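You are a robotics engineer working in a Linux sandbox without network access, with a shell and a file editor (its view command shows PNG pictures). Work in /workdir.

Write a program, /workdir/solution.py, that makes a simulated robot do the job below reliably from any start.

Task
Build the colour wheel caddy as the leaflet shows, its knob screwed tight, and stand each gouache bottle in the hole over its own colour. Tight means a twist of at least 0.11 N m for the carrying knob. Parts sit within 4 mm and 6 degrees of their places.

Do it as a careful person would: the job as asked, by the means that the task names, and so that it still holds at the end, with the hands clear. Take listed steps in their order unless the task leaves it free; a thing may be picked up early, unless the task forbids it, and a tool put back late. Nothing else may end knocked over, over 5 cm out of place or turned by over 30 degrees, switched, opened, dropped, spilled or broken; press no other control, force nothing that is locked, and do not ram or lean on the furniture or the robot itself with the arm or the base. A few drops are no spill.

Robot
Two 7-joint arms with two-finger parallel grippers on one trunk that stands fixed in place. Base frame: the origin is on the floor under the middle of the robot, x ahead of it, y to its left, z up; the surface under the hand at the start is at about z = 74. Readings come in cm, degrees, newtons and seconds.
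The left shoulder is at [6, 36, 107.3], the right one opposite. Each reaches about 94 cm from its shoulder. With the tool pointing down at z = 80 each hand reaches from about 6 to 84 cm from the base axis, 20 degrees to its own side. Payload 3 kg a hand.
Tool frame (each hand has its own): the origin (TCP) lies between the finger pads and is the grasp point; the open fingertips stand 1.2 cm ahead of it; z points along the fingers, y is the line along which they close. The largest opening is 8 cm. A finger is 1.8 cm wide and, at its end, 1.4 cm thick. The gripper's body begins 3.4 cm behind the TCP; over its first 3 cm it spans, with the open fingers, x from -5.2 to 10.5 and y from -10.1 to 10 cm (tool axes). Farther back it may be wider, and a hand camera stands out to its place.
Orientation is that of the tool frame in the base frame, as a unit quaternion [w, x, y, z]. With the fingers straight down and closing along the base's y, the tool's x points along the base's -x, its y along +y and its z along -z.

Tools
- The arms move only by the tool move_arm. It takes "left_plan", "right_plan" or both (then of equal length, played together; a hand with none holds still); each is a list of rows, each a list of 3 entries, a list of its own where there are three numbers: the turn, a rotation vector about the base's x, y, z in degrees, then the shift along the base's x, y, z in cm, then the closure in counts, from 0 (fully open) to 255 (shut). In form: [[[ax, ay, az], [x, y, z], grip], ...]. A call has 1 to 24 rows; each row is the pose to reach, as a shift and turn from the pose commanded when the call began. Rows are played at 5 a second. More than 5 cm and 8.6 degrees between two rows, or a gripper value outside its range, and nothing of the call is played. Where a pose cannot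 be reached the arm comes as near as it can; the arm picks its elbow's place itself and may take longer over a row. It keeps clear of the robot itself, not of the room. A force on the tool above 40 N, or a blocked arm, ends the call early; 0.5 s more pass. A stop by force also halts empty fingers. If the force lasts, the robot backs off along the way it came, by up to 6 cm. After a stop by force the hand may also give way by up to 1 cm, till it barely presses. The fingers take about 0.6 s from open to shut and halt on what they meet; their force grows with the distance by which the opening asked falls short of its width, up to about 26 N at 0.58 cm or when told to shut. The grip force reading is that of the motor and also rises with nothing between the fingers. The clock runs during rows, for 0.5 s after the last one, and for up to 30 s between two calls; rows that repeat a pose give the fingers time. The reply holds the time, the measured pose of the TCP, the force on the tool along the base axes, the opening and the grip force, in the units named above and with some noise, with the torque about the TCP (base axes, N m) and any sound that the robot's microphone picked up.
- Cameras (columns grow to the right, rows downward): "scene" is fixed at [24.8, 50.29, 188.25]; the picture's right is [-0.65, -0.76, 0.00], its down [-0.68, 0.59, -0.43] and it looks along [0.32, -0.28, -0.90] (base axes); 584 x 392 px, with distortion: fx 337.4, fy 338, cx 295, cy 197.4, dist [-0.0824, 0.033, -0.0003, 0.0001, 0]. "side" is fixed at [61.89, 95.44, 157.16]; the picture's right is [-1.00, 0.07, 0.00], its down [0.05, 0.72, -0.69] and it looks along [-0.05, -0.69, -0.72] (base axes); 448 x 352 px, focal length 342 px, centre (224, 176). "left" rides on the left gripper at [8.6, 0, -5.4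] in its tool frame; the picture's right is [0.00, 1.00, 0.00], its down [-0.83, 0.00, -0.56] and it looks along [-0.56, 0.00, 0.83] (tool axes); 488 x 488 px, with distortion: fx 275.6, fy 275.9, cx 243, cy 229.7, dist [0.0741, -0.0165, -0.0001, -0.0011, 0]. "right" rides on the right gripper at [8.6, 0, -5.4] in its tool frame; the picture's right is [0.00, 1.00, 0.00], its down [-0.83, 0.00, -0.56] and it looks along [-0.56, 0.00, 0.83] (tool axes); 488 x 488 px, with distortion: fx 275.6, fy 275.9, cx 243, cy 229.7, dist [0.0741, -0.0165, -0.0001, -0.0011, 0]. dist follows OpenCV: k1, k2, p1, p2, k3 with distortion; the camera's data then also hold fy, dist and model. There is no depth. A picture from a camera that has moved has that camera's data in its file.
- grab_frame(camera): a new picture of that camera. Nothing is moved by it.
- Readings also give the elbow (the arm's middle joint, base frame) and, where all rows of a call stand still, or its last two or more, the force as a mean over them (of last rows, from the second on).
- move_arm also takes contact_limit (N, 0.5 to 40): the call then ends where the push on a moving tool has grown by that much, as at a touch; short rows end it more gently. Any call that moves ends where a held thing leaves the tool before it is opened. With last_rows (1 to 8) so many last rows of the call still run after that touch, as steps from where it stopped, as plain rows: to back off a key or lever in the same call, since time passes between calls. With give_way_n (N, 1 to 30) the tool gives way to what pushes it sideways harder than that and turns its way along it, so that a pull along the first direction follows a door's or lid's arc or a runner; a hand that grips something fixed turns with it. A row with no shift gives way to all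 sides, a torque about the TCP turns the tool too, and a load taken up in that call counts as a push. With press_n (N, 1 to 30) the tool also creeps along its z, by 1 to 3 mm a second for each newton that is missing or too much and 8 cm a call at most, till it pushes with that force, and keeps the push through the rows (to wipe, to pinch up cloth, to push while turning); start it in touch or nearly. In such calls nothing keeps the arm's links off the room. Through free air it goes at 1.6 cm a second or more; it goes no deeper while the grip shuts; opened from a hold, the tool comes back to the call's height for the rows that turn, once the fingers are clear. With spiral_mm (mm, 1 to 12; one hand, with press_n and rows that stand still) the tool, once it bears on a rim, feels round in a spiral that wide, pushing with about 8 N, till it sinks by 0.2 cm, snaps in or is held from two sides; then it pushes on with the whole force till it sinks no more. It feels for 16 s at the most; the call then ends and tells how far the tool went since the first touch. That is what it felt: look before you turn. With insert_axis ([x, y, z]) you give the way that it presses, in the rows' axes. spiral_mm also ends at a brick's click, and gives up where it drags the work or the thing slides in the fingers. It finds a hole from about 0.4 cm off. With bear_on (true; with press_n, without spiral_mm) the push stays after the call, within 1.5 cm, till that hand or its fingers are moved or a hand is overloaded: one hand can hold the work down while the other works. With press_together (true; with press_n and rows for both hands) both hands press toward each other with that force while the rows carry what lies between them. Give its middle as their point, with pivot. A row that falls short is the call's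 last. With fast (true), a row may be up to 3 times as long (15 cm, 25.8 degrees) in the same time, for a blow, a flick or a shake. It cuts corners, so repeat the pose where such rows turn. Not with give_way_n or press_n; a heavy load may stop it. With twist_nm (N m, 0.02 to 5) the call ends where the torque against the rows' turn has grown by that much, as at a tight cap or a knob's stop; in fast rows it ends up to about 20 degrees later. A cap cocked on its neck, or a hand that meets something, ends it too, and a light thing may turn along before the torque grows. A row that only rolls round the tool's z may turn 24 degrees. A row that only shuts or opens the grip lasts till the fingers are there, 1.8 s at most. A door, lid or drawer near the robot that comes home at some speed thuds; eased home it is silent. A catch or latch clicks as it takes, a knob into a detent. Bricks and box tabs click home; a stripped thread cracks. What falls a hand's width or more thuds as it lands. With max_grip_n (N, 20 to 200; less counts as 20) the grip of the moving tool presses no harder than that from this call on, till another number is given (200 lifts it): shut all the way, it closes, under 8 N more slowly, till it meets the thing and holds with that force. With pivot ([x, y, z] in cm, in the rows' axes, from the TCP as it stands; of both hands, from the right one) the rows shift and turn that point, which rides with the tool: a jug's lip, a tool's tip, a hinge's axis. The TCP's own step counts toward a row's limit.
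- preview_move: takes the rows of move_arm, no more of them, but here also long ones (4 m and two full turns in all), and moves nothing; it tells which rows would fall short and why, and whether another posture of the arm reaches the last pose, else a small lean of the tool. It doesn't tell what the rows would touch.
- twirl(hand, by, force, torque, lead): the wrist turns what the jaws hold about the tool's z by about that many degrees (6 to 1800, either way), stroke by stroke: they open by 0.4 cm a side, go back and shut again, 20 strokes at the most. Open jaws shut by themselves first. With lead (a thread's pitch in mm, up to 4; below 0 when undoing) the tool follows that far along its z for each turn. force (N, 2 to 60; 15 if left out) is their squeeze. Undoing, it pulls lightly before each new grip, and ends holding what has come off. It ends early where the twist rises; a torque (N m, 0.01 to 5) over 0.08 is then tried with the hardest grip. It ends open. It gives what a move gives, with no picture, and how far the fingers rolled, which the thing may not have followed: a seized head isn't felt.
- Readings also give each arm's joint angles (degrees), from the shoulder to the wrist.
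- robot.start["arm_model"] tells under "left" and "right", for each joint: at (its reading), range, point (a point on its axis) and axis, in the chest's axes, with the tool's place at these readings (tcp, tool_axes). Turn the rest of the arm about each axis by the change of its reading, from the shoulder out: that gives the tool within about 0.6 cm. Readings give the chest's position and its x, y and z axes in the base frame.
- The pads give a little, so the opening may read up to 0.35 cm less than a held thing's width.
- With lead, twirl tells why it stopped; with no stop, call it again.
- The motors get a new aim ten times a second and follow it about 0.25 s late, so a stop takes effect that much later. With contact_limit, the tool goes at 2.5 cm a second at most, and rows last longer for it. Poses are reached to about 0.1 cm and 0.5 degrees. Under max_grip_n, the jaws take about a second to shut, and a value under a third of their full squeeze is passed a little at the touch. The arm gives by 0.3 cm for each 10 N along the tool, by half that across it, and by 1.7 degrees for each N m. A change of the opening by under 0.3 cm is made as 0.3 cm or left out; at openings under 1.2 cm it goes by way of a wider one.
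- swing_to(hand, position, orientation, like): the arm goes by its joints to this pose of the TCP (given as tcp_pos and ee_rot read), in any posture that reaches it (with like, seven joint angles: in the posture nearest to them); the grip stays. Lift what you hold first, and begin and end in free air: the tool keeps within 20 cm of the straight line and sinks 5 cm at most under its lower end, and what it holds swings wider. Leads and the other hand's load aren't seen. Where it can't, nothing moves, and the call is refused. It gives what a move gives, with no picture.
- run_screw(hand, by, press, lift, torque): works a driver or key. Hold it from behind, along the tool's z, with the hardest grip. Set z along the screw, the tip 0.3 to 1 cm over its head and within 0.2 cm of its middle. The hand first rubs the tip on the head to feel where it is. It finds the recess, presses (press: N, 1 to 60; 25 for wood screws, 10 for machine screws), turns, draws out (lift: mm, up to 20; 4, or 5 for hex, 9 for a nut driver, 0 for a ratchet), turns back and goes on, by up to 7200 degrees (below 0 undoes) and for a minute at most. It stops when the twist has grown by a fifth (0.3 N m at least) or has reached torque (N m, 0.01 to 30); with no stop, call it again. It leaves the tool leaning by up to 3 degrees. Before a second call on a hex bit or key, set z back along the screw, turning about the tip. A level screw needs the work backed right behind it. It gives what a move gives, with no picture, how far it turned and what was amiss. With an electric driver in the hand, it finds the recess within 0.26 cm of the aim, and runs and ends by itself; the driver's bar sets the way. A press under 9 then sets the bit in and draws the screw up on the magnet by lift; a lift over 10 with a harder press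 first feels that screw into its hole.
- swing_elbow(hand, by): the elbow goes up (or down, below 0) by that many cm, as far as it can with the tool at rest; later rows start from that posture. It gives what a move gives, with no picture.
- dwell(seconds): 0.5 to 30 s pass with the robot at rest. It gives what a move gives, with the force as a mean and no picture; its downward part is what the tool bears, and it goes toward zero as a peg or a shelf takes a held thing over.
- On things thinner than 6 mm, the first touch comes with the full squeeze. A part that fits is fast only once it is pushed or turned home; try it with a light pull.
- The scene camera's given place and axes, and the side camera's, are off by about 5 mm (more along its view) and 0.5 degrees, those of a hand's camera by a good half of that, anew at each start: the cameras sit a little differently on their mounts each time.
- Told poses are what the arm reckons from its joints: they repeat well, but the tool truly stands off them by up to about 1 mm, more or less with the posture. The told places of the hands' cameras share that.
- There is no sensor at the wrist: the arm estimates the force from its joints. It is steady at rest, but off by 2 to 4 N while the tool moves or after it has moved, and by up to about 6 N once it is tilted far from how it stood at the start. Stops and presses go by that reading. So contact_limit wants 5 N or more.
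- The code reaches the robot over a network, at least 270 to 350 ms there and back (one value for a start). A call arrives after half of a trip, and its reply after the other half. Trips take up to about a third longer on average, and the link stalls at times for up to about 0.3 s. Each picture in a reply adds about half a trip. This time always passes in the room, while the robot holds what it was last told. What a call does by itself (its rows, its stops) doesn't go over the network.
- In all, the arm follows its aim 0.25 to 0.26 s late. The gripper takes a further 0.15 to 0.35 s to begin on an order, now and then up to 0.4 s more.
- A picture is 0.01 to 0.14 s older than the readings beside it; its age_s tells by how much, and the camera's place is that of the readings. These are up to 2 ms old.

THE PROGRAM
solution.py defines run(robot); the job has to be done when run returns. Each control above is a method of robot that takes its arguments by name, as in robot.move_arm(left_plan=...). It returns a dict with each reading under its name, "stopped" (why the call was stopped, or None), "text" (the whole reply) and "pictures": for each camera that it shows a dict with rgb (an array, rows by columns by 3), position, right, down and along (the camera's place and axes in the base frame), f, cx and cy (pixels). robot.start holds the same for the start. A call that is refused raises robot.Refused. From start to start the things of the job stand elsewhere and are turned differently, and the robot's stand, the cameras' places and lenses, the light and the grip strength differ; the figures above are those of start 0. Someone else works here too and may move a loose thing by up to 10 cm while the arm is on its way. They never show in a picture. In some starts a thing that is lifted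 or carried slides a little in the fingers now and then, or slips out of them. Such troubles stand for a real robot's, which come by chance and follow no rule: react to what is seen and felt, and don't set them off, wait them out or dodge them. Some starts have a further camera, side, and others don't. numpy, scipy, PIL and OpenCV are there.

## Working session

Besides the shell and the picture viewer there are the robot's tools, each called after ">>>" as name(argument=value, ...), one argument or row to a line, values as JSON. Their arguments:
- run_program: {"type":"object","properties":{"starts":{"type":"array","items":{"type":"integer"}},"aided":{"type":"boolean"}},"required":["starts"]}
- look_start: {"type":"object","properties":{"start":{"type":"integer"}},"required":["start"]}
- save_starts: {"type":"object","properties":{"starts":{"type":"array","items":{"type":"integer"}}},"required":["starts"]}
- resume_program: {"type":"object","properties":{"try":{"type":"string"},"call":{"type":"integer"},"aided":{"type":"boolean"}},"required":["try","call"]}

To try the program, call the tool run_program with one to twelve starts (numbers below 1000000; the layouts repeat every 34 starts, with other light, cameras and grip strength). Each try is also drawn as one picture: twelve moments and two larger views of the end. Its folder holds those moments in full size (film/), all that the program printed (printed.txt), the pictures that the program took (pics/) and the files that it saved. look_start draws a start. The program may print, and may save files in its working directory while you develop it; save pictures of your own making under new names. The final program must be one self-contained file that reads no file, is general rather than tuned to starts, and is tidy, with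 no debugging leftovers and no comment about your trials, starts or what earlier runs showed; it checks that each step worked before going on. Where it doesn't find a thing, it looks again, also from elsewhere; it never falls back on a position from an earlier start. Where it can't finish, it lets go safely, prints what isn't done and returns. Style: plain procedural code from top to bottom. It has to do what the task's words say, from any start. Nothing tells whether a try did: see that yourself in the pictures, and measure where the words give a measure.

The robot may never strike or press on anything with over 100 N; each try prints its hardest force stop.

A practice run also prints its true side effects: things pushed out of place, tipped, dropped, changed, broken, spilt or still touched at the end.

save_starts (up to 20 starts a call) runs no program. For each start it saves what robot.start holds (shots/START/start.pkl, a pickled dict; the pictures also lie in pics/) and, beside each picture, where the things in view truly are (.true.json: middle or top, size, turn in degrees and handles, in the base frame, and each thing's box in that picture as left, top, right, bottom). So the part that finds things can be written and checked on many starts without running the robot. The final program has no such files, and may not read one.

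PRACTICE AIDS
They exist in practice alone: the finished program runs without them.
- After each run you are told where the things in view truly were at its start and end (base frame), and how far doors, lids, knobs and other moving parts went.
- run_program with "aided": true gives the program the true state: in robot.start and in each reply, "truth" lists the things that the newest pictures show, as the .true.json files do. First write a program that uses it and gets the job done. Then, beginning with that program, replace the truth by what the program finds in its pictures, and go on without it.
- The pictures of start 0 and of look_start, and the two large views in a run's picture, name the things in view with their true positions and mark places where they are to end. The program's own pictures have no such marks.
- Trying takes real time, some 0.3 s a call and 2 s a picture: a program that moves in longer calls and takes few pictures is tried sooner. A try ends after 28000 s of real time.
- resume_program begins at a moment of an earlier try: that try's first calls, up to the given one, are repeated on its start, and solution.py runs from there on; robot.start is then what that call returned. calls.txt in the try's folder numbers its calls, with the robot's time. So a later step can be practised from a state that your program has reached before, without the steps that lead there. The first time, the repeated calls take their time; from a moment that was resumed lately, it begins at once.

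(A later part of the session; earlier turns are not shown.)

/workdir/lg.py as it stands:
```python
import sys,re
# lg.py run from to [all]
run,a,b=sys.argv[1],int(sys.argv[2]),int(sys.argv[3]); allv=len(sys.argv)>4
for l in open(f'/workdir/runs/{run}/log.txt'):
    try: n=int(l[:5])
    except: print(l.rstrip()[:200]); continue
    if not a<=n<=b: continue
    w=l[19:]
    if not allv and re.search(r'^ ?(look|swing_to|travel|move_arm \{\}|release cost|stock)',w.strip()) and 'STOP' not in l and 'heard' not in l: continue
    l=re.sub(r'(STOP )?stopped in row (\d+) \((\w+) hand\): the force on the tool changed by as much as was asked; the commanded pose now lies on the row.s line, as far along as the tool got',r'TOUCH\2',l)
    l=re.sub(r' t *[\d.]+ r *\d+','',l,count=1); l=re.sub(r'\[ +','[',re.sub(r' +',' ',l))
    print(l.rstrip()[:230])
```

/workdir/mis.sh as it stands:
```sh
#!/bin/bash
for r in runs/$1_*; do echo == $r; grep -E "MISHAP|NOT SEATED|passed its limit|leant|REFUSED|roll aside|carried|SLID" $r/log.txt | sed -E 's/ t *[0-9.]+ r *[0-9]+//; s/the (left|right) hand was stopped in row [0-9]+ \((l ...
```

>>> run_program(
  starts=[42,44,62,67,13,14,15,17,18,21,22,23],
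  aided=true,
)

```text
start 42: the program ran to its end; ended at 1587 s after 810 calls; force stops 0; side effects: none; picture: runs/027_start42/film.png
truly, at the start (base frame, cm): colour wheel base middle [75.0, 2.0, 78.8], turned 84.0 degrees; spacer pillar middle [58.7, 48.1, 76.3], turned -147.0 degrees; spacer pillar middle [62.0, 27.7, 76.9], turned 108.0 degrees; spacer pillar middle [69.6, 38.0, 76.9], turned -34.0 degrees; spacer pillar middle [54.5, 13.1, 76.3], turned 88.0 degrees; guide plate middle [85.3, 33.5, 75.3], turned 177.0 degrees; red gouache bottle middle [80.9, -23.1, 79.0], turned -10.0 degrees; orange gouache bottle middle [91.1, 5.4, 79.0], turned -135.0 degrees; yellow gouache bottle middle [86.3, -29.5, 79.0], turned -49.0 degrees; green gouache bottle middle [92.0, -42.3, 75.2], turned 1.0 degrees; teal gouache bottle middle [80.5, -29.3, 79.0], turned -140.0 degrees; blue gouache bottle middle [74.4, -16.8, 79.0], turned -7.0 degrees; purple gouache bottle middle [68.9, -18.1, 79.0], turned 167.0 degrees; pink gouache bottle middle [69.3, -30.5, 79.0], turned -10.0 degrees; carrying knob middle [59.9, -17.8, 75.8], turned -30.0 degrees; painted t-shirt middle [75.9, -50.4, 76.9], its own corners (two of the hem, then the upper outer ends) [[76.1, -42.5, 73.8], [76.3, -49.7, 73.8], [65.6, -54.4, 73.8], [84.0, -45.7, 73.8]], the middle of its top edge [72.9, -58.5, 74.2], 20% lying open
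truly, at the end (base frame, cm): colour wheel base middle [75.1, 2.1, 78.8], turned 84.0 degrees; spacer pillar middle [77.7, 4.0, 78.2], turned -103.0 degrees; spacer pillar middle [72.6, 0.0, 78.2], turned 7.0 degrees; spacer pillar middle [73.1, 4.6, 78.2], turned -45.0 degrees; spacer pillar middle [77.1, -0.5, 78.2], turned 137.0 degrees; guide plate middle [75.2, 2.0, 81.1], turned 173.0 degrees; red gouache bottle middle [68.7, 2.8, 80.2], turned 29.0 degrees; orange gouache bottle middle [70.0, -1.9, 80.2], turned 19.0 degrees; yellow gouache bottle middle [74.4, -4.4, 80.2], turned 34.0 degrees; green gouache bottle middle [79.2, -3.0, 80.2], turned -72.0 degrees; teal gouache bottle middle [81.5, 1.3, 80.2], turned -42.0 degrees; blue gouache bottle middle [80.2, 6.0, 80.2], turned -88.0 degrees; purple gouache bottle middle [75.9, 8.4, 80.2], turned 99.0 degrees; pink gouache bottle middle [71.2, 7.1, 80.2], turned 14.0 degrees; carrying knob middle [75.1, 2.1, 85.3], turned 66.0 degrees
The caddy is built and filled.
built 14 calls 810 real 2026

start 44: the program ran to its end; ended at 1453 s after 777 calls; force stops 0; side effects: none; picture: runs/027_start44/film.png
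truly, at the start (base frame, cm): colour wheel base middle [76.6, 11.7, 78.4], turned -99.0 degrees; spacer pillar middle [53.3, 53.3, 75.9], turned 142.0 degrees; spacer pillar middle [47.4, 30.4, 75.9], turned 98.0 degrees; spacer pillar middle [39.9, 30.7, 75.9], turned 128.0 degrees; spacer pillar middle [62.6, 26.9, 76.5], turned 146.0 degrees; guide plate middle [72.3, 48.1, 74.9], turned 83.0 degrees; red gouache bottle middle [88.2, -35.3, 74.8], turned 12.0 degrees; orange gouache bottle middle [85.4, -6.8, 78.6], turned 74.0 degrees; yellow gouache bottle middle [83.6, -12.4, 78.6], turned -28.0 degrees; green gouache bottle middle [83.8, -21.2, 78.6], turned -41.0 degrees; teal gouache bottle middle [66.2, -7.8, 78.6], turned -91.0 degrees; blue gouache bottle middle [76.5, -3.5, 78.6], turned -150.0 degrees; purple gouache bottle middle [67.6, -26.1, 78.6], turned -64.0 degrees; pink gouache bottle middle [73.0, -14.8, 78.6], turned 9.0 degrees; carrying knob middle [48.3, -17.3, 74.8], turned 16.0 degrees; caddy project board middle [71.2, 10.2, 74.1], turned -91.0 degrees
truly, at the end (base frame, cm): colour wheel base middle [66.8, 13.6, 78.4], turned -96.0 degrees; spacer pillar middle [69.3, 15.7, 77.8], turned 141.0 degrees; spacer pillar middle [68.8, 11.1, 77.8], turned 52.0 degrees; spacer pillar middle [64.7, 16.2, 77.8], turned -77.0 degrees; spacer pillar middle [64.3, 11.6, 77.8], turned 60.0 degrees; guide plate middle [66.8, 13.6, 80.8], turned -6.0 degrees; red gouache bottle middle [73.2, 12.9, 79.8], turned -88.0 degrees; orange gouache bottle middle [71.8, 17.8, 79.8], turned 145.0 degrees; yellow gouache bottle middle [67.4, 20.1, 79.8], turned 55.0 degrees; green gouache bottle middle [62.6, 18.7, 79.8], turned -91.0 degrees; teal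 gouache bottle middle [60.3, 14.3, 79.8], turned -80.0 degrees; blue gouache bottle middle [61.7, 9.6, 79.8], turned -125.0 degrees; purple gouache bottle middle [66.1, 7.3, 79.8], turned -40.0 degrees; pink gouache bottle middle [70.9, 8.7, 79.8], turned 48.0 degrees; carrying knob middle [66.8, 13.6, 84.9], turned 40.0 degrees
The caddy is built and filled.
built 14 calls 777 real 1905

start 62: the program ran to its end; ended at 1489 s after 785 calls; force stops 0; side effects: none; picture: runs/027_start62/film.png
truly, at the start (base frame, cm): colour wheel base middle [65.4, -4.9, 79.1], turned -95.0 degrees; spacer pillar middle [49.7, 37.0, 76.6], turned -99.0 degrees; spacer pillar middle [61.5, 36.6, 76.6], turned -32.0 degrees; spacer pillar middle [48.2, 18.6, 76.6], turned -155.0 degrees; spacer pillar middle [44.9, -17.2, 76.6], turned -29.0 degrees; guide plate middle [76.6, 25.0, 75.5], turned -6.0 degrees; red gouache bottle middle [64.9, -37.4, 79.3], turned 26.0 degrees; orange gouache bottle middle [69.4, -24.2, 79.3], turned -165.0 degrees; yellow gouache bottle middle [72.5, -35.2, 79.3], turned 62.0 degrees; green gouache bottle middle [61.7, -50.3, 75.4], turned -5.0 degrees; teal gouache bottle middle [61.2, -18.5, 79.3], turned 30.0 degrees; blue gouache bottle middle [82.2, -10.1, 79.3], turned 148.0 degrees; purple gouache bottle middle [80.9, -34.4, 79.3], turned -128.0 degrees; pink gouache bottle middle [64.9, -50.6, 76.1], turned 178.0 degrees; carrying knob middle [50.9, -28.9, 76.0], turned -79.0 degrees; caddy project board middle [67.4, -5.0, 74.7], turned -95.0 degrees
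truly, at the end (base frame, cm): colour wheel base middle [65.5, -4.9, 79.1], turned -95.0 degrees; spacer pillar middle [67.7, -7.4, 78.5], turned -168.0 degrees; spacer pillar middle [63.0, -7.1, 78.5], turned -161.0 degrees; spacer pillar middle [68.1, -2.7, 78.5], turned -80.0 degrees; spacer pillar middle [63.3, -2.3, 78.5], turned 42.0 degrees; guide plate middle [65.6, -4.9, 81.5], turned -5.0 degrees; red gouache bottle middle [72.2, -5.5, 80.6], turned -23.0 degrees; orange gouache bottle middle [70.7, -0.5, 80.6], turned -95.0 degrees; yellow gouache bottle middle [66.1, 1.8, 80.6], turned 148.0 degrees; green gouache bottle middle [61.2, 0.2, 80.6], turned -151.0 degrees; teal gouache bottle middle [58.9, -4.4, 80.6], turned 55.0 degrees; blue gouache bottle middle [60.5, -9.2, 80.6], turned 170.0 degrees; purple gouache bottle middle [65.0, -11.5, 80.6], turned -88.0 degrees; pink gouache bottle middle [69.9, -10.0, 80.6], turned -80.0 degrees; carrying knob middle [65.5, -4.9, 85.8], turned -7.0 degrees
The caddy is built and filled.
built 14 calls 785 real 2205

start 67: the program ran to its end; ended at 1509 s after 798 calls; force stops 0; side effects: none; picture: runs/027_start67/film.png
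truly, at the start (base frame, cm): colour wheel base middle [79.6, 9.8, 79.6], turned 94.0 degrees; spacer pillar middle [56.9, 43.9, 77.2], turned 35.0 degrees; spacer pillar middle [56.0, 29.7, 77.2], turned 0.0 degrees; spacer pillar middle [57.1, 24.2, 77.2], turned -115.0 degrees; spacer pillar middle [49.9, -5.1, 77.2], turned 165.0 degrees; guide plate middle [77.9, 39.9, 76.1], turned 36.0 degrees; red gouache bottle middle [92.8, -27.5, 76.0], turned -94.0 degrees; orange gouache bottle middle [77.5, -10.4, 79.8], turned -175.0 degrees; yellow gouache bottle middle [68.6, -27.1, 79.8], turned -137.0 degrees; green gouache bottle middle [79.9, -22.5, 79.8], turned 15.0 degrees; teal gouache bottle middle [73.4, -20.8, 79.8], turned -50.0 degrees; blue gouache bottle middle [71.5, -12.7, 79.8], turned 22.0 degrees; purple gouache bottle middle [86.2, -20.2, 79.8], turned -40.0 degrees; pink gouache bottle middle [76.7, -33.2, 79.8], turned 123.0 degrees; carrying knob middle [62.1, -17.3, 76.6], turned 44.0 degrees; caddy project board middle [73.0, 3.4, 75.4], turned -92.0 degrees
truly, at the end (base frame, cm): colour wheel base middle [79.8, 9.8, 79.6], turned 92.0 degrees; spacer pillar middle [77.5, 11.9, 79.0], turned 27.0 degrees; spacer pillar middle [82.0, 12.1, 79.0], turned -102.0 degrees; spacer pillar middle [77.6, 7.4, 79.0], turned 162.0 degrees; spacer pillar middle [82.1, 7.6, 79.0], turned -168.0 degrees; guide plate middle [79.8, 9.8, 81.9], turned 3.0 degrees; red gouache bottle middle [73.5, 9.5, 81.0], turned -106.0 degrees; orange gouache bottle middle [75.5, 5.1, 81.0], turned -98.0 degrees; yellow gouache bottle middle [80.1, 3.5, 81.0], turned -106.0 degrees; green gouache bottle middle [84.5, 5.5, 81.0], turned -18.0 degrees; teal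 gouache bottle middle [86.2, 10.0, 81.0], turned 42.0 degrees; blue gouache bottle middle [84.1, 14.4, 81.0], turned -111.0 degrees; purple gouache bottle middle [79.6, 16.1, 81.0], turned -22.0 degrees; pink gouache bottle middle [75.2, 14.1, 81.0], turned -140.0 degrees; carrying knob middle [79.8, 9.8, 85.9], turned 36.0 degrees
The caddy is built and filled.
built 14 calls 798 real 1963

start 13: the program ran to its end; ended at 1395 s after 741 calls; force stops 0; side effects: none; picture: runs/027_start13/film.png
truly, at the start (base frame, cm): colour wheel base middle [62.7, -6.1, 78.5], turned -77.0 degrees; spacer pillar middle [53.6, 37.0, 76.0], turned 83.0 degrees; spacer pillar middle [48.3, 19.7, 76.0], turned 140.0 degrees; spacer pillar middle [44.2, 11.4, 76.0], turned -167.0 degrees; spacer pillar middle [43.7, -21.2, 76.0], turned 115.0 degrees; guide plate middle [68.7, 26.5, 74.9], turned -119.0 degrees; red gouache bottle middle [64.9, -38.8, 78.7], turned -98.0 degrees; orange gouache bottle middle [78.3, -21.4, 78.7], turned 165.0 degrees; yellow gouache bottle middle [58.1, -27.1, 78.7], turned -97.0 degrees; green gouache bottle middle [71.9, -39.3, 78.7], turned -160.0 degrees; teal gouache bottle middle [85.5, -39.0, 74.8], turned 85.0 degrees; blue gouache bottle middle [63.6, -23.4, 78.7], turned -21.0 degrees; purple gouache bottle middle [78.4, -45.1, 78.7], turned 117.0 degrees; pink gouache bottle middle [62.3, -46.7, 78.7], turned 69.0 degrees; carrying knob middle [52.6, -42.5, 75.4], turned -93.0 degrees; caddy project board middle [64.3, -8.2, 74.1], turned -93.0 degrees
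truly, at the end (base frame, cm): colour wheel base middle [62.7, -6.1, 78.5], turned -74.0 degrees; spacer pillar middle [59.8, -4.5, 77.9], turned -126.0 degrees; spacer pillar middle [65.7, -7.7, 77.9], turned -104.0 degrees; spacer pillar middle [61.1, -9.0, 77.9], turned 124.0 degrees; spacer pillar middle [64.4, -3.2, 77.9], turned 166.0 degrees; guide plate middle [62.7, -6.1, 80.9], turned -165.0 degrees; red gouache bottle middle [69.1, -4.3, 79.9], turned -82.0 degrees; orange gouache bottle middle [66.0, -0.4, 79.9], turned 26.0 degrees; yellow gouache bottle middle [61.0, 0.2, 79.9], turned -114.0 degrees; green gouache bottle middle [56.9, -3.0, 79.9], turned 36.0 degrees; teal gouache bottle middle [56.3, -7.9, 79.9], turned 55.0 degrees; blue gouache bottle middle [59.5, -11.9, 79.9], turned -16.0 degrees; purple gouache bottle middle [64.6, -12.5, 79.9], turned -142.0 degrees; pink gouache bottle middle [68.5, -9.3, 79.9], turned -171.0 degrees; carrying knob middle [62.7, -6.1, 85.1], turned 126.0 degrees
The caddy is built and filled.
built 14 calls 741 real 1901

start 14: the program ran to its end; ended at 1196 s after 640 calls; force stops 0; side effects: none; picture: runs/027_start14/film.png
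truly, at the start (base frame, cm): colour wheel base middle [71.2, -6.8, 78.3], turned -91.0 degrees; spacer pillar middle [49.1, 25.9, 75.8], turned 148.0 degrees; spacer pillar middle [55.8, 18.6, 75.8], turned 27.0 degrees; spacer pillar middle [65.2, 29.4, 76.4], turned -114.0 degrees; spacer pillar middle [49.4, 0.4, 75.8], turned 101.0 degrees; guide plate middle [79.8, 21.9, 74.8], turned 0.0 degrees; red gouache bottle middle [67.6, -37.2, 78.5], turned -15.0 degrees; orange gouache bottle middle [85.4, -28.3, 78.5], turned -72.0 degrees; yellow gouache bottle middle [72.9, -37.7, 78.5], turned 8.0 degrees; green gouache bottle middle [72.4, -43.8, 78.5], turned 76.0 degrees; teal gouache bottle middle [67.9, -24.9, 78.5], turned -91.0 degrees; blue gouache bottle middle [88.7, -22.7, 78.5], turned -136.0 degrees; purple gouache bottle middle [69.2, -30.8, 78.5], turned 165.0 degrees; pink gouache bottle middle [88.1, -39.5, 78.5], turned -77.0 degrees; carrying knob middle [52.6, -24.1, 74.7], turned 76.0 degrees; painted t-shirt middle [77.3, -60.8, 76.3], its own corners (two of the hem, then the upper outer ends) [[77.0, -52.9, 73.3], [77.7, -60.1, 73.3], [67.3, -65.5, 73.2], [85.1, -55.5, 73.2]], the middle of its top edge [74.8, -69.1, 73.6], 20% lying open
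truly, at the end (base frame, cm): colour wheel base middle [71.5, -7.0, 78.3], turned -88.0 degrees; spacer pillar middle [69.1, -4.9, 77.7], turned -45.0 degrees; spacer pillar middle [73.9, -9.2, 77.7], turned 100.0 degrees; spacer pillar middle [73.7, -4.7, 77.7], turned 178.0 degrees; spacer pillar middle [69.3, -9.4, 77.7], turned 14.0 degrees; guide plate middle [71.6, -7.0, 80.7], turned 3.0 degrees; red gouache bottle middle [78.1, -6.8, 79.7], turned -14.0 degrees; orange gouache bottle middle [75.9, -2.3, 79.7], turned -144.0 degrees; yellow gouache bottle middle [71.2, -0.5, 79.7], turned 145.0 degrees; green gouache bottle middle [66.7, -2.7, 79.7], turned -102.0 degrees; teal gouache bottle middle [65.0, -7.3, 79.7], turned -59.0 degrees; blue gouache bottle middle [67.1, -11.8, 79.7], turned -119.0 degrees; purple gouache bottle middle [71.8, -13.5, 79.7], turned 166.0 degrees; pink gouache bottle middle [76.3, -11.5, 79.7], turned 40.0 degrees; carrying knob middle [71.5, -7.0, 84.8], turned -5.0 degrees
The caddy is built and filled.
built 14 calls 640 real 1584

start 15: the program ran to its end; ended at 1181 s after 640 calls; force stops 0; side effects: none; picture: runs/027_start15/film.png
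truly, at the start (base frame, cm): colour wheel base middle [65.5, -4.4, 78.4], turned -81.0 degrees; spacer pillar middle [46.9, 32.4, 73.9], turned 91.0 degrees; spacer pillar middle [41.6, 16.9, 75.9], turned 170.0 degrees; spacer pillar middle [58.2, 23.8, 76.4], turned -152.0 degrees; spacer pillar middle [50.1, 14.5, 75.9], turned 175.0 degrees; guide plate middle [69.5, 25.4, 74.8], turned -86.0 degrees; red gouache bottle middle [71.8, -22.1, 78.6], turned -31.0 degrees; orange gouache bottle middle [85.0, -6.9, 78.6], turned -17.0 degrees; yellow gouache bottle middle [79.9, -33.1, 78.6], turned -179.0 degrees; green gouache bottle middle [68.1, -34.7, 78.6], turned -132.0 degrees; teal gouache bottle middle [80.3, -26.9, 78.6], turned -68.0 degrees; blue gouache bottle middle [81.1, 7.5, 78.6], turned -98.0 degrees; purple gouache bottle middle [87.3, -40.0, 78.0], turned 88.0 degrees; pink gouache bottle middle [75.2, -40.7, 78.0], turned 168.0 degrees; carrying knob middle [56.4, -26.1, 75.3], turned 90.0 degrees; painted t-shirt middle [78.1, -53.4, 76.4], its own corners (two of the hem, then the upper outer ends) [[77.1, -45.5, 73.3], [78.5, -52.6, 73.3], [68.7, -59.0, 73.3], [85.4, -47.3, 73.3]], the middle of its top edge [76.6, -61.9, 73.7], 20% lying open
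truly, at the end (base frame, cm): colour wheel base middle [65.6, -4.4, 78.4], turned -79.0 degrees; spacer pillar middle [68.3, -6.2, 77.8], turned 73.0 degrees; spacer pillar middle [62.9, -2.5, 77.8], turned -8.0 degrees; spacer pillar middle [63.7, -7.0, 77.8], turned 149.0 degrees; spacer pillar middle [67.4, -1.7, 77.8], turned -109.0 degrees; guide plate middle [65.6, -4.4, 80.7], turned -79.0 degrees; red gouache bottle middle [72.0, -3.2, 79.8], turned -37.0 degrees; orange gouache bottle middle [69.3, 1.0, 79.8], turned -131.0 degrees; yellow gouache bottle middle [64.4, 2.1, 79.8], turned -169.0 degrees; green gouache bottle middle [60.1, -0.7, 79.8], turned 57.0 degrees; teal gouache bottle middle [59.1, -5.6, 79.8], turned -41.0 degrees; blue gouache bottle middle [61.8, -9.8, 79.8], turned -8.0 degrees; purple gouache bottle middle [66.7, -10.8, 79.8], turned 143.0 degrees; pink gouache bottle middle [70.9, -8.0, 79.8], turned -91.0 degrees; carrying knob middle [65.6, -4.4, 84.9], turned -128.0 degrees
The caddy is built and filled.
built 14 calls 640 real 1673

start 17: the program ran to its end; ended at 1616 s after 850 calls; force stops 0; side effects: none; picture: runs/027_start17/film.png
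truly, at the start (base frame, cm): colour wheel base middle [67.4, 0.4, 79.9], turned -92.0 degrees; spacer pillar middle [55.3, 35.4, 77.9], turned 178.0 degrees; spacer pillar middle [63.2, 31.6, 77.9], turned -172.0 degrees; spacer pillar middle [49.1, 21.5, 77.3], turned -71.0 degrees; spacer pillar middle [54.7, 15.5, 77.9], turned -138.0 degrees; guide plate middle [76.5, 26.0, 76.3], turned 178.0 degrees; red gouache bottle middle [91.6, -26.7, 76.2], turned -92.0 degrees; orange gouache bottle middle [74.3, -20.5, 80.0], turned -158.0 degrees; yellow gouache bottle middle [63.5, -25.1, 80.0], turned -92.0 degrees; green gouache bottle middle [78.2, -45.5, 76.6], turned -180.0 degrees; teal gouache bottle middle [65.5, -32.3, 80.0], turned -92.0 degrees; blue gouache bottle middle [83.9, -8.4, 80.0], turned 122.0 degrees; purple gouache bottle middle [76.1, -27.8, 80.0], turned 124.0 degrees; pink gouache bottle middle [91.3, -34.5, 76.2], turned -93.0 degrees; carrying knob middle [57.2, -25.8, 76.8], turned -36.0 degrees; caddy project board middle [69.3, 0.3, 75.5], turned -92.0 degrees
truly, at the end (base frame, cm): colour wheel base middle [67.6, 0.3, 79.9], turned -89.0 degrees; spacer pillar middle [65.3, -2.1, 79.2], turned 69.0 degrees; spacer pillar middle [69.9, 2.6, 79.3], turned -126.0 degrees; spacer pillar middle [65.2, 2.5, 79.3], turned 100.0 degrees; spacer pillar middle [69.9, -2.0, 79.3], turned -62.0 degrees; guide plate middle [67.6, 0.2, 82.2], turned -179.0 degrees; red gouache bottle middle [74.2, 0.4, 81.3], turned -179.0 degrees; orange gouache bottle middle [72.2, 4.9, 81.3], turned -37.0 degrees; yellow gouache bottle middle [67.5, 6.7, 81.3], turned -80.0 degrees; green gouache bottle middle [62.8, 4.8, 81.3], turned -42.0 degrees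; teal gouache bottle middle [61.0, 0.1, 81.3], turned -46.0 degrees; blue gouache bottle middle [63.0, -4.5, 81.3], turned 133.0 degrees; purple gouache bottle middle [67.7, -6.4, 81.3], turned 155.0 degrees; pink gouache bottle middle [72.3, -4.3, 81.3], turned 46.0 degrees; carrying knob middle [67.6, 0.3, 86.4], turned 56.0 degrees
The caddy is built and filled.
built 14 calls 850 real 2099

start 18: the program ran to its end; ended at 1617 s after 846 calls; force stops 0; side effects: none; picture: runs/027_start18/film.png
truly, at the start (base frame, cm): colour wheel base middle [73.7, 9.8, 79.3], turned 70.0 degrees; spacer pillar middle [44.4, 34.3, 76.9], turned 41.0 degrees; spacer pillar middle [52.4, 32.5, 76.9], turned -15.0 degrees; spacer pillar middle [48.1, 22.2, 76.9], turned -105.0 degrees; spacer pillar middle [54.2, 0.9, 77.4], turned -137.0 degrees; guide plate middle [69.8, 34.2, 75.8], turned 90.0 degrees; red gouache bottle middle [74.0, -22.0, 79.5], turned -82.0 degrees; orange gouache bottle middle [80.1, -8.8, 79.5], turned 164.0 degrees; yellow gouache bottle middle [66.5, -41.9, 75.7], turned -2.0 degrees; green gouache bottle middle [91.3, -35.5, 75.7], turned 87.0 degrees; teal gouache bottle middle [64.8, -29.4, 79.5], turned -93.0 degrees; blue gouache bottle middle [65.3, -11.4, 79.5], turned 159.0 degrees; purple gouache bottle middle [80.5, -27.6, 79.5], turned 95.0 degrees; pink gouache bottle middle [74.9, -28.8, 79.5], turned -98.0 degrees; carrying knob middle [58.0, -21.5, 76.3], turned -66.0 degrees; caddy project board middle [69.6, 2.4, 75.1], turned -91.0 degrees
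truly, at the end (base frame, cm): colour wheel base middle [73.9, 9.8, 79.3], turned 69.0 degrees; spacer pillar middle [76.8, 11.1, 78.7], turned 95.0 degrees; spacer pillar middle [72.6, 12.7, 78.7], turned 120.0 degrees; spacer pillar middle [75.2, 6.9, 78.8], turned -95.0 degrees; spacer pillar middle [70.9, 8.4, 78.7], turned -163.0 degrees; guide plate middle [73.9, 9.7, 81.7], turned 70.0 degrees; red gouache bottle middle [67.9, 12.0, 80.7], turned 62.0 degrees; orange gouache bottle middle [68.0, 7.1, 80.7], turned -156.0 degrees; yellow gouache bottle middle [71.6, 3.7, 80.7], turned -23.0 degrees; green gouache bottle middle [76.5, 3.9, 80.7], turned 11.0 degrees; teal gouache bottle middle [79.9, 7.5, 80.7], turned -27.0 degrees; blue gouache bottle middle [79.7, 12.4, 80.7], turned 95.0 degrees; purple gouache bottle middle [76.2, 15.8, 80.7], turned -126.0 degrees; pink gouache bottle middle [71.2, 15.6, 80.7], turned 17.0 degrees; carrying knob middle [73.9, 9.8, 85.8], turned 10.0 degrees
The caddy is built and filled.
built 14 calls 846 real 2119

start 21: the program ran to its end; ended at 1673 s after 892 calls; force stops 0; side effects: none; picture: runs/027_start21/film.png
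truly, at the start (base frame, cm): colour wheel base middle [64.9, 12.6, 79.2], turned -90.0 degrees; spacer pillar middle [46.1, 51.5, 76.7], turned -54.0 degrees; spacer pillar middle [57.7, 29.1, 77.3], turned 149.0 degrees; spacer pillar middle [48.4, 31.5, 76.7], turned -38.0 degrees; spacer pillar middle [48.7, 8.5, 76.7], turned -91.0 degrees; guide plate middle [69.1, 36.4, 75.6], turned -89.0 degrees; red gouache bottle middle [83.0, -12.5, 79.4], turned -169.0 degrees; orange gouache bottle middle [82.3, -1.6, 79.4], turned -81.0 degrees; yellow gouache bottle middle [74.9, -30.7, 78.8], turned 50.0 degrees; green gouache bottle middle [83.0, -33.8, 75.5], turned -177.0 degrees; teal gouache bottle middle [70.4, -13.6, 79.4], turned 176.0 degrees; blue gouache bottle middle [79.2, 11.4, 79.4], turned 38.0 degrees; purple gouache bottle middle [90.9, -26.0, 75.5], turned -91.0 degrees; pink gouache bottle middle [65.1, -21.7, 79.4], turned 172.0 degrees; carrying knob middle [56.3, -12.0, 76.1], turned 14.0 degrees; caddy project board middle [66.6, 10.4, 74.8], turned -89.0 degrees
truly, at the end (base frame, cm): colour wheel base middle [65.0, 12.8, 79.2], turned -90.0 degrees; spacer pillar middle [67.3, 10.5, 78.6], turned -99.0 degrees; spacer pillar middle [62.6, 10.5, 78.6], turned 49.0 degrees; spacer pillar middle [67.4, 15.2, 78.6], turned -5.0 degrees; spacer pillar middle [62.7, 15.2, 78.6], turned 89.0 degrees; guide plate middle [65.0, 12.8, 81.7], turned 179.0 degrees; red gouache bottle middle [71.7, 12.7, 80.7], turned -90.0 degrees; orange gouache bottle middle [69.8, 17.5, 80.7], turned -141.0 degrees; yellow gouache bottle middle [65.0, 19.4, 80.7], turned 43.0 degrees; green gouache bottle middle [60.3, 17.5, 80.7], turned -46.0 degrees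; teal gouache bottle middle [58.3, 12.9, 80.7], turned -167.0 degrees; blue gouache bottle middle [60.2, 8.1, 80.7], turned 98.0 degrees; purple gouache bottle middle [65.0, 6.2, 80.7], turned 83.0 degrees; pink gouache bottle middle [69.7, 8.0, 80.7], turned -68.0 degrees; carrying knob middle [65.0, 12.8, 85.9], turned -8.0 degrees
The caddy is built and filled.
built 14 calls 892 real 2182

start 22: the program ran to its end; ended at 1484 s after 795 calls; force stops 0; side effects: none; picture: runs/027_start22/film.png
truly, at the start (base frame, cm): colour wheel base middle [67.2, 7.8, 78.8], turned -91.0 degrees; spacer pillar middle [58.5, 44.2, 76.8], turned 5.0 degrees; spacer pillar middle [60.5, 37.8, 76.8], turned -152.0 degrees; spacer pillar middle [53.4, 32.1, 76.8], turned -105.0 degrees; spacer pillar middle [47.4, 8.9, 76.3], turned 124.0 degrees; guide plate middle [76.8, 34.7, 75.2], turned -169.0 degrees; red gouache bottle middle [73.9, -21.5, 79.0], turned -32.0 degrees; orange gouache bottle middle [83.1, -8.7, 79.0], turned 146.0 degrees; yellow gouache bottle middle [63.8, -12.2, 79.0], turned 101.0 degrees; green gouache bottle middle [82.0, -31.1, 79.0], turned 60.0 degrees; teal gouache bottle middle [64.6, -24.4, 79.0], turned 24.0 degrees; blue gouache bottle middle [81.7, 9.5, 79.0], turned 76.0 degrees; purple gouache bottle middle [92.2, -22.1, 75.1], turned 88.0 degrees; pink gouache bottle middle [67.8, -38.1, 75.1], turned -4.0 degrees; carrying knob middle [54.1, -19.2, 75.7], turned 121.0 degrees; caddy project board middle [69.1, 7.7, 74.4], turned -91.0 degrees
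truly, at the end (base frame, cm): colour wheel base middle [67.3, 7.9, 78.8], turned -91.0 degrees; spacer pillar middle [65.0, 5.5, 78.2], turned -105.0 degrees; spacer pillar middle [69.7, 10.1, 78.2], turned -127.0 degrees; spacer pillar middle [65.0, 10.2, 78.2], turned 34.0 degrees; spacer pillar middle [69.6, 5.5, 78.2], turned 118.0 degrees; guide plate middle [67.3, 7.8, 81.2], turned 179.0 degrees; red gouache bottle middle [74.0, 7.7, 80.2], turned 147.0 degrees; orange gouache bottle middle [72.1, 12.5, 80.2], turned 75.0 degrees; yellow gouache bottle middle [67.4, 14.4, 80.2], turned 60.0 degrees; green gouache bottle middle [62.7, 12.6, 80.2], turned 60.0 degrees; teal gouache bottle middle [60.7, 7.9, 80.2], turned 54.0 degrees; blue gouache bottle middle [62.6, 3.2, 80.2], turned -165.0 degrees; purple gouache bottle middle [67.3, 1.2, 80.2], turned 170.0 degrees; pink gouache bottle middle [71.9, 3.1, 80.2], turned 84.0 degrees; carrying knob middle [67.3, 7.8, 85.4], turned -107.0 degrees
The caddy is built and filled.
built 14 calls 795 real 2042

start 23: the program ran to its end; ended at 1349 s after 720 calls; force stops 0; side effects: none; picture: runs/027_start23/film.png
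truly, at the start (base frame, cm): colour wheel base middle [63.9, -2.3, 79.7], turned -5.0 degrees; spacer pillar middle [53.3, 43.3, 77.3], turned -116.0 degrees; spacer pillar middle [56.4, 27.7, 77.8], turned 175.0 degrees; spacer pillar middle [44.1, 23.3, 77.3], turned -121.0 degrees; spacer pillar middle [48.0, -1.7, 77.3], turned 80.0 degrees; guide plate middle [69.0, 33.1, 76.3], turned 1.0 degrees; red gouache bottle middle [66.5, -22.7, 79.9], turned 19.0 degrees; orange gouache bottle middle [80.4, -1.9, 79.9], turned 176.0 degrees; yellow gouache bottle middle [60.9, -32.2, 79.9], turned -65.0 degrees; green gouache bottle middle [87.0, -24.7, 76.2], turned -93.0 degrees; teal gouache bottle middle [70.2, -38.5, 79.3], turned 28.0 degrees; blue gouache bottle middle [63.9, 13.1, 79.9], turned 122.0 degrees; purple gouache bottle middle [80.0, -34.1, 79.9], turned 149.0 degrees; pink gouache bottle middle [74.7, -21.4, 79.9], turned 137.0 degrees; carrying knob middle [46.8, -21.5, 76.2], turned 171.0 degrees; caddy project board middle [65.7, 2.1, 75.5], turned -90.0 degrees
truly, at the end (base frame, cm): colour wheel base middle [64.2, -2.3, 79.7], turned -2.0 degrees; spacer pillar middle [66.5, -0.2, 79.1], turned 122.0 degrees; spacer pillar middle [62.0, 0.0, 79.1], turned 159.0 degrees; spacer pillar middle [61.8, -4.5, 79.1], turned 152.0 degrees; spacer pillar middle [66.4, -4.7, 79.1], turned 48.0 degrees; guide plate middle [64.2, -2.3, 82.0], turned -2.0 degrees; red gouache bottle middle [64.5, 4.1, 81.1], turned 0.0 degrees; orange gouache bottle middle [59.9, 2.3, 81.1], turned 174.0 degrees; yellow gouache bottle middle [57.8, -2.0, 81.1], turned -21.0 degrees; green gouache bottle middle [59.5, -6.7, 81.1], turned -57.0 degrees; teal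 gouache bottle middle [63.9, -8.6, 81.1], turned 71.0 degrees; blue gouache bottle middle [68.5, -7.0, 81.1], turned 90.0 degrees; purple gouache bottle middle [70.5, -2.6, 81.1], turned 111.0 degrees; pink gouache bottle middle [68.9, 2.0, 81.1], turned 165.0 degrees; carrying knob middle [64.2, -2.3, 86.1], turned -120.0 degrees
The caddy is built and filled.
built 14 calls 720 real 1713
```

```bash
cd /workdir && ./mis.sh 027 130; grep -n "calibrated" runs/027_start44/log.txt | cut -c1-200
```

```text
== runs/027_start13
== runs/027_start14
== runs/027_start15
== runs/027_start17
== runs/027_start18
== runs/027_start21
 377 REFUSED [ -2.  48.   0.  49.  21. 105.  44.] [ 50.  57.  -0.  38. -30.  81. -96.] [-2.7, 47.7, 1.1, 49.4, 20.2, 104.6, 44.4]
 378 REFUSED [ -2.  48.   0.  49.  21. 105.  44.] [ 24.  53.  -0.  44.  -5.  93. -26.] [-2.7, 47.7, 1.1, 49.4, 20.2, 104.6, 44.4]
 379 MISHAP the right arm's swing was stopped (stopped (right hand): the held thing left the tool
 510 MISHAP the right arm's swing was stopped (stopped (right hand): the held thing left the tool
 580 hold bottle SLID 0.71 [-0.12  0.    0.28] turn [-0.03  4.65 -0.09] score 0.74/0.70 gain 0.53/-0.62 TRUE[yellow e[0.21 0.08 0.
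 730 hold bottle SLID 2.11 [ 0.64 -0.01  1.97] turn [-0.03 -1.03  0.01] score 0.69/0.59 gain 0.54/-0.32 TRUE[teal e[0.07 0.04 2.07
 807 hold bottle SLID 0.52 [-0.16  0.    0.2 ] turn [-0.29 -2.99  0.46] score 0.61/0.61 gain 0.37/-0.19 TRUE[purple e[0.02 0.04 0.
 865 hold bottle SLID 1.77 [-0.81 -0.02  1.57] turn [0.07 0.16 0.04] score 0.72/0.71 gain 0.39/-0.35 TRUE[purple e[ 0.16 -0.1   1.
== runs/027_start22
 400 REFUSED [ 24.  39.  -0.  85. -53.  76. -58.] [23. 55.  0. 59. 57. 69. 75.] [24.6, 38.7, -0.8, 85.1, -52.9, 75.9, -57.8]
== runs/027_start23
== runs/027_start42
  84 carried [-4.13  1.96  0.  ] [-4.12  1.9   0.02]
 227 MISHAP the plate is not where it was
 522 PLAN roll aside bottle green [ 91.99 -42.27  75.17] {'cost': (-9.414629695005365), 'hand': 'right', 'P': ([ 93.55, -40.72,  7
 792 carried [ 4.08 -1.87 -0.  ] [ 4.11 -1.87  0.02]
== runs/027_start44
  82 MISHAP the caddy is not where it was
== runs/027_start62
 468 PLAN roll aside bottle green [ 61.74 -50.33  75.33] {'cost': (-8.766050044481748), 'hand': 'right', 'P': ([ 61.86, -48.76,  7
 484 PLAN roll aside bottle green [ 60.3  -50.23  75.33] {'cost': (-10.025655509731445), 'hand': 'right', 'P': ([ 62.42, -48.83,  
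== runs/027_start67
  86 carried [-5.18  2.02 -0.  ] [-5.17  2.04 -0.02]
 196 MISHAP a knob nearby may have moved
 781 carried [ 5.24 -1.99 -0.  ] [ 5.33 -2.03  0.02]
46:  29 t  48.6 r  44 calibrated left [76.48 11.72 75.87] score 0.94 [-0.33  0.23  0.5   0.06  0.02 -0.19] 0.9552496728897272 TRUE[colour e[-0.12  0.02 -0.04] tilt 0.0/0]
64:  40 t  69.3 r  61 calibrated right [76.48 11.77 76.03] score 0.86 [ 0.24 -0.07 -0.31 -0.13  0.23  0.27] 0.9552496728897272 TRUE[colour e[-0.12  0.07  0.11] tilt 0.0/0]
```

```bash
cd /workdir && python3 lg.py 027_start44 76 100 all | grep -v "stock\|follow\|travel" | cut -c1-200 | head -32; grep -n "^ *\(7[5-9]\|8[0-3]\) " runs/027_start44/log.txt | grep -c stock
```

```text
 76 look right
 77 swing_to {'hand': 'right'} r [61.59, -7.78, 102.32] F [1.5, 0.8, 0.9] w 8.0
 78 look right
 78 pillar scores [(([47., 30.]), 0, (0.82)), (([53., 53.]), 0, (0.81)), (([40., 31.]), 0, (0.79)), (([63., 27.]), 0, (0.76)), (([60., 43.]), 0, (0.41)), (([60., 38.]), 0, (0.41)), (([60., 28.]), 0, (
 78 CHECKPOINT []
 79 swing_to {'hand': 'right'}
 80 swing_to {'hand': 'left'} l [76.53, 11.77, 88.21] F [1.9, -0.5, 0.2] w 8.0
 81 move_arm {} l [76.53, 11.79, 88.22] F [1.99, -0.61, 0.24] w 2.43
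 82 look left
 82 base [-0.11 0.01 -0.03] 0.17 score 0.13 277 TRUE[colour e[9.57 -1.82 0.08] tilt 0.0/0]
 82 MISHAP the caddy is not where it was at call 82
 82 CHECKPOINT []
 83 move_arm {} l [76.51, 11.79, 88.2] F [1.96, -0.73, 0.41] w 8.0
 84 swing_to {'hand': 'left'} l [78.87, 13.12, 98.93] F [2.4, 0.1, 0.9] w 8.0
 85 look left
 86 swing_to {'hand': 'left'} l [75.15, 14.18, 98.84] F [2.7, -0.6, 1.0] w 8.0
 87 look left
 88 swing_to {'hand': 'left'} l [66.69, 11.83, 100.76] F [2.1, -0.1, -0.1] w 8.0
 89 look left
 90 swing_to {'hand': 'left'} l [75.21, 9.52, 98.9] F [1.3, -0.3, 0.1] w 8.0
 91 look left
 92 swing_to {'hand': 'left'} l [76.32, 11.79, 96.93] F [1.7, -0.1, -0.4] w 8.0
 93 look left
 94 swing_to {'hand': 'left'} l [76.54, 11.64, 96.93] F [0.6, 0.9, 0.4] w 8.0
 95 look left
 96 swing_to {'hand': 'left'} l [76.56, 11.89, 96.93] F [1.1, -0.1, 1.2] w 8.0
 97 look left
 97 base [-0.22 0.23 -0.03] 0.39 score 0.14 868 TRUE[colour e[9.46 -1.6 0.08] tilt 0.0/0]
 98 swing_to {'hand': 'left'} l [74.85, 11.8, 102.45] F [0.7, -0.4, 0.1] w 8.0
 99 look left
 100 swing_to {'hand': 'left'} l [74.76, 14.8, 103.89] F [0.6, 0.0, -0.7] w 8.0
14
```

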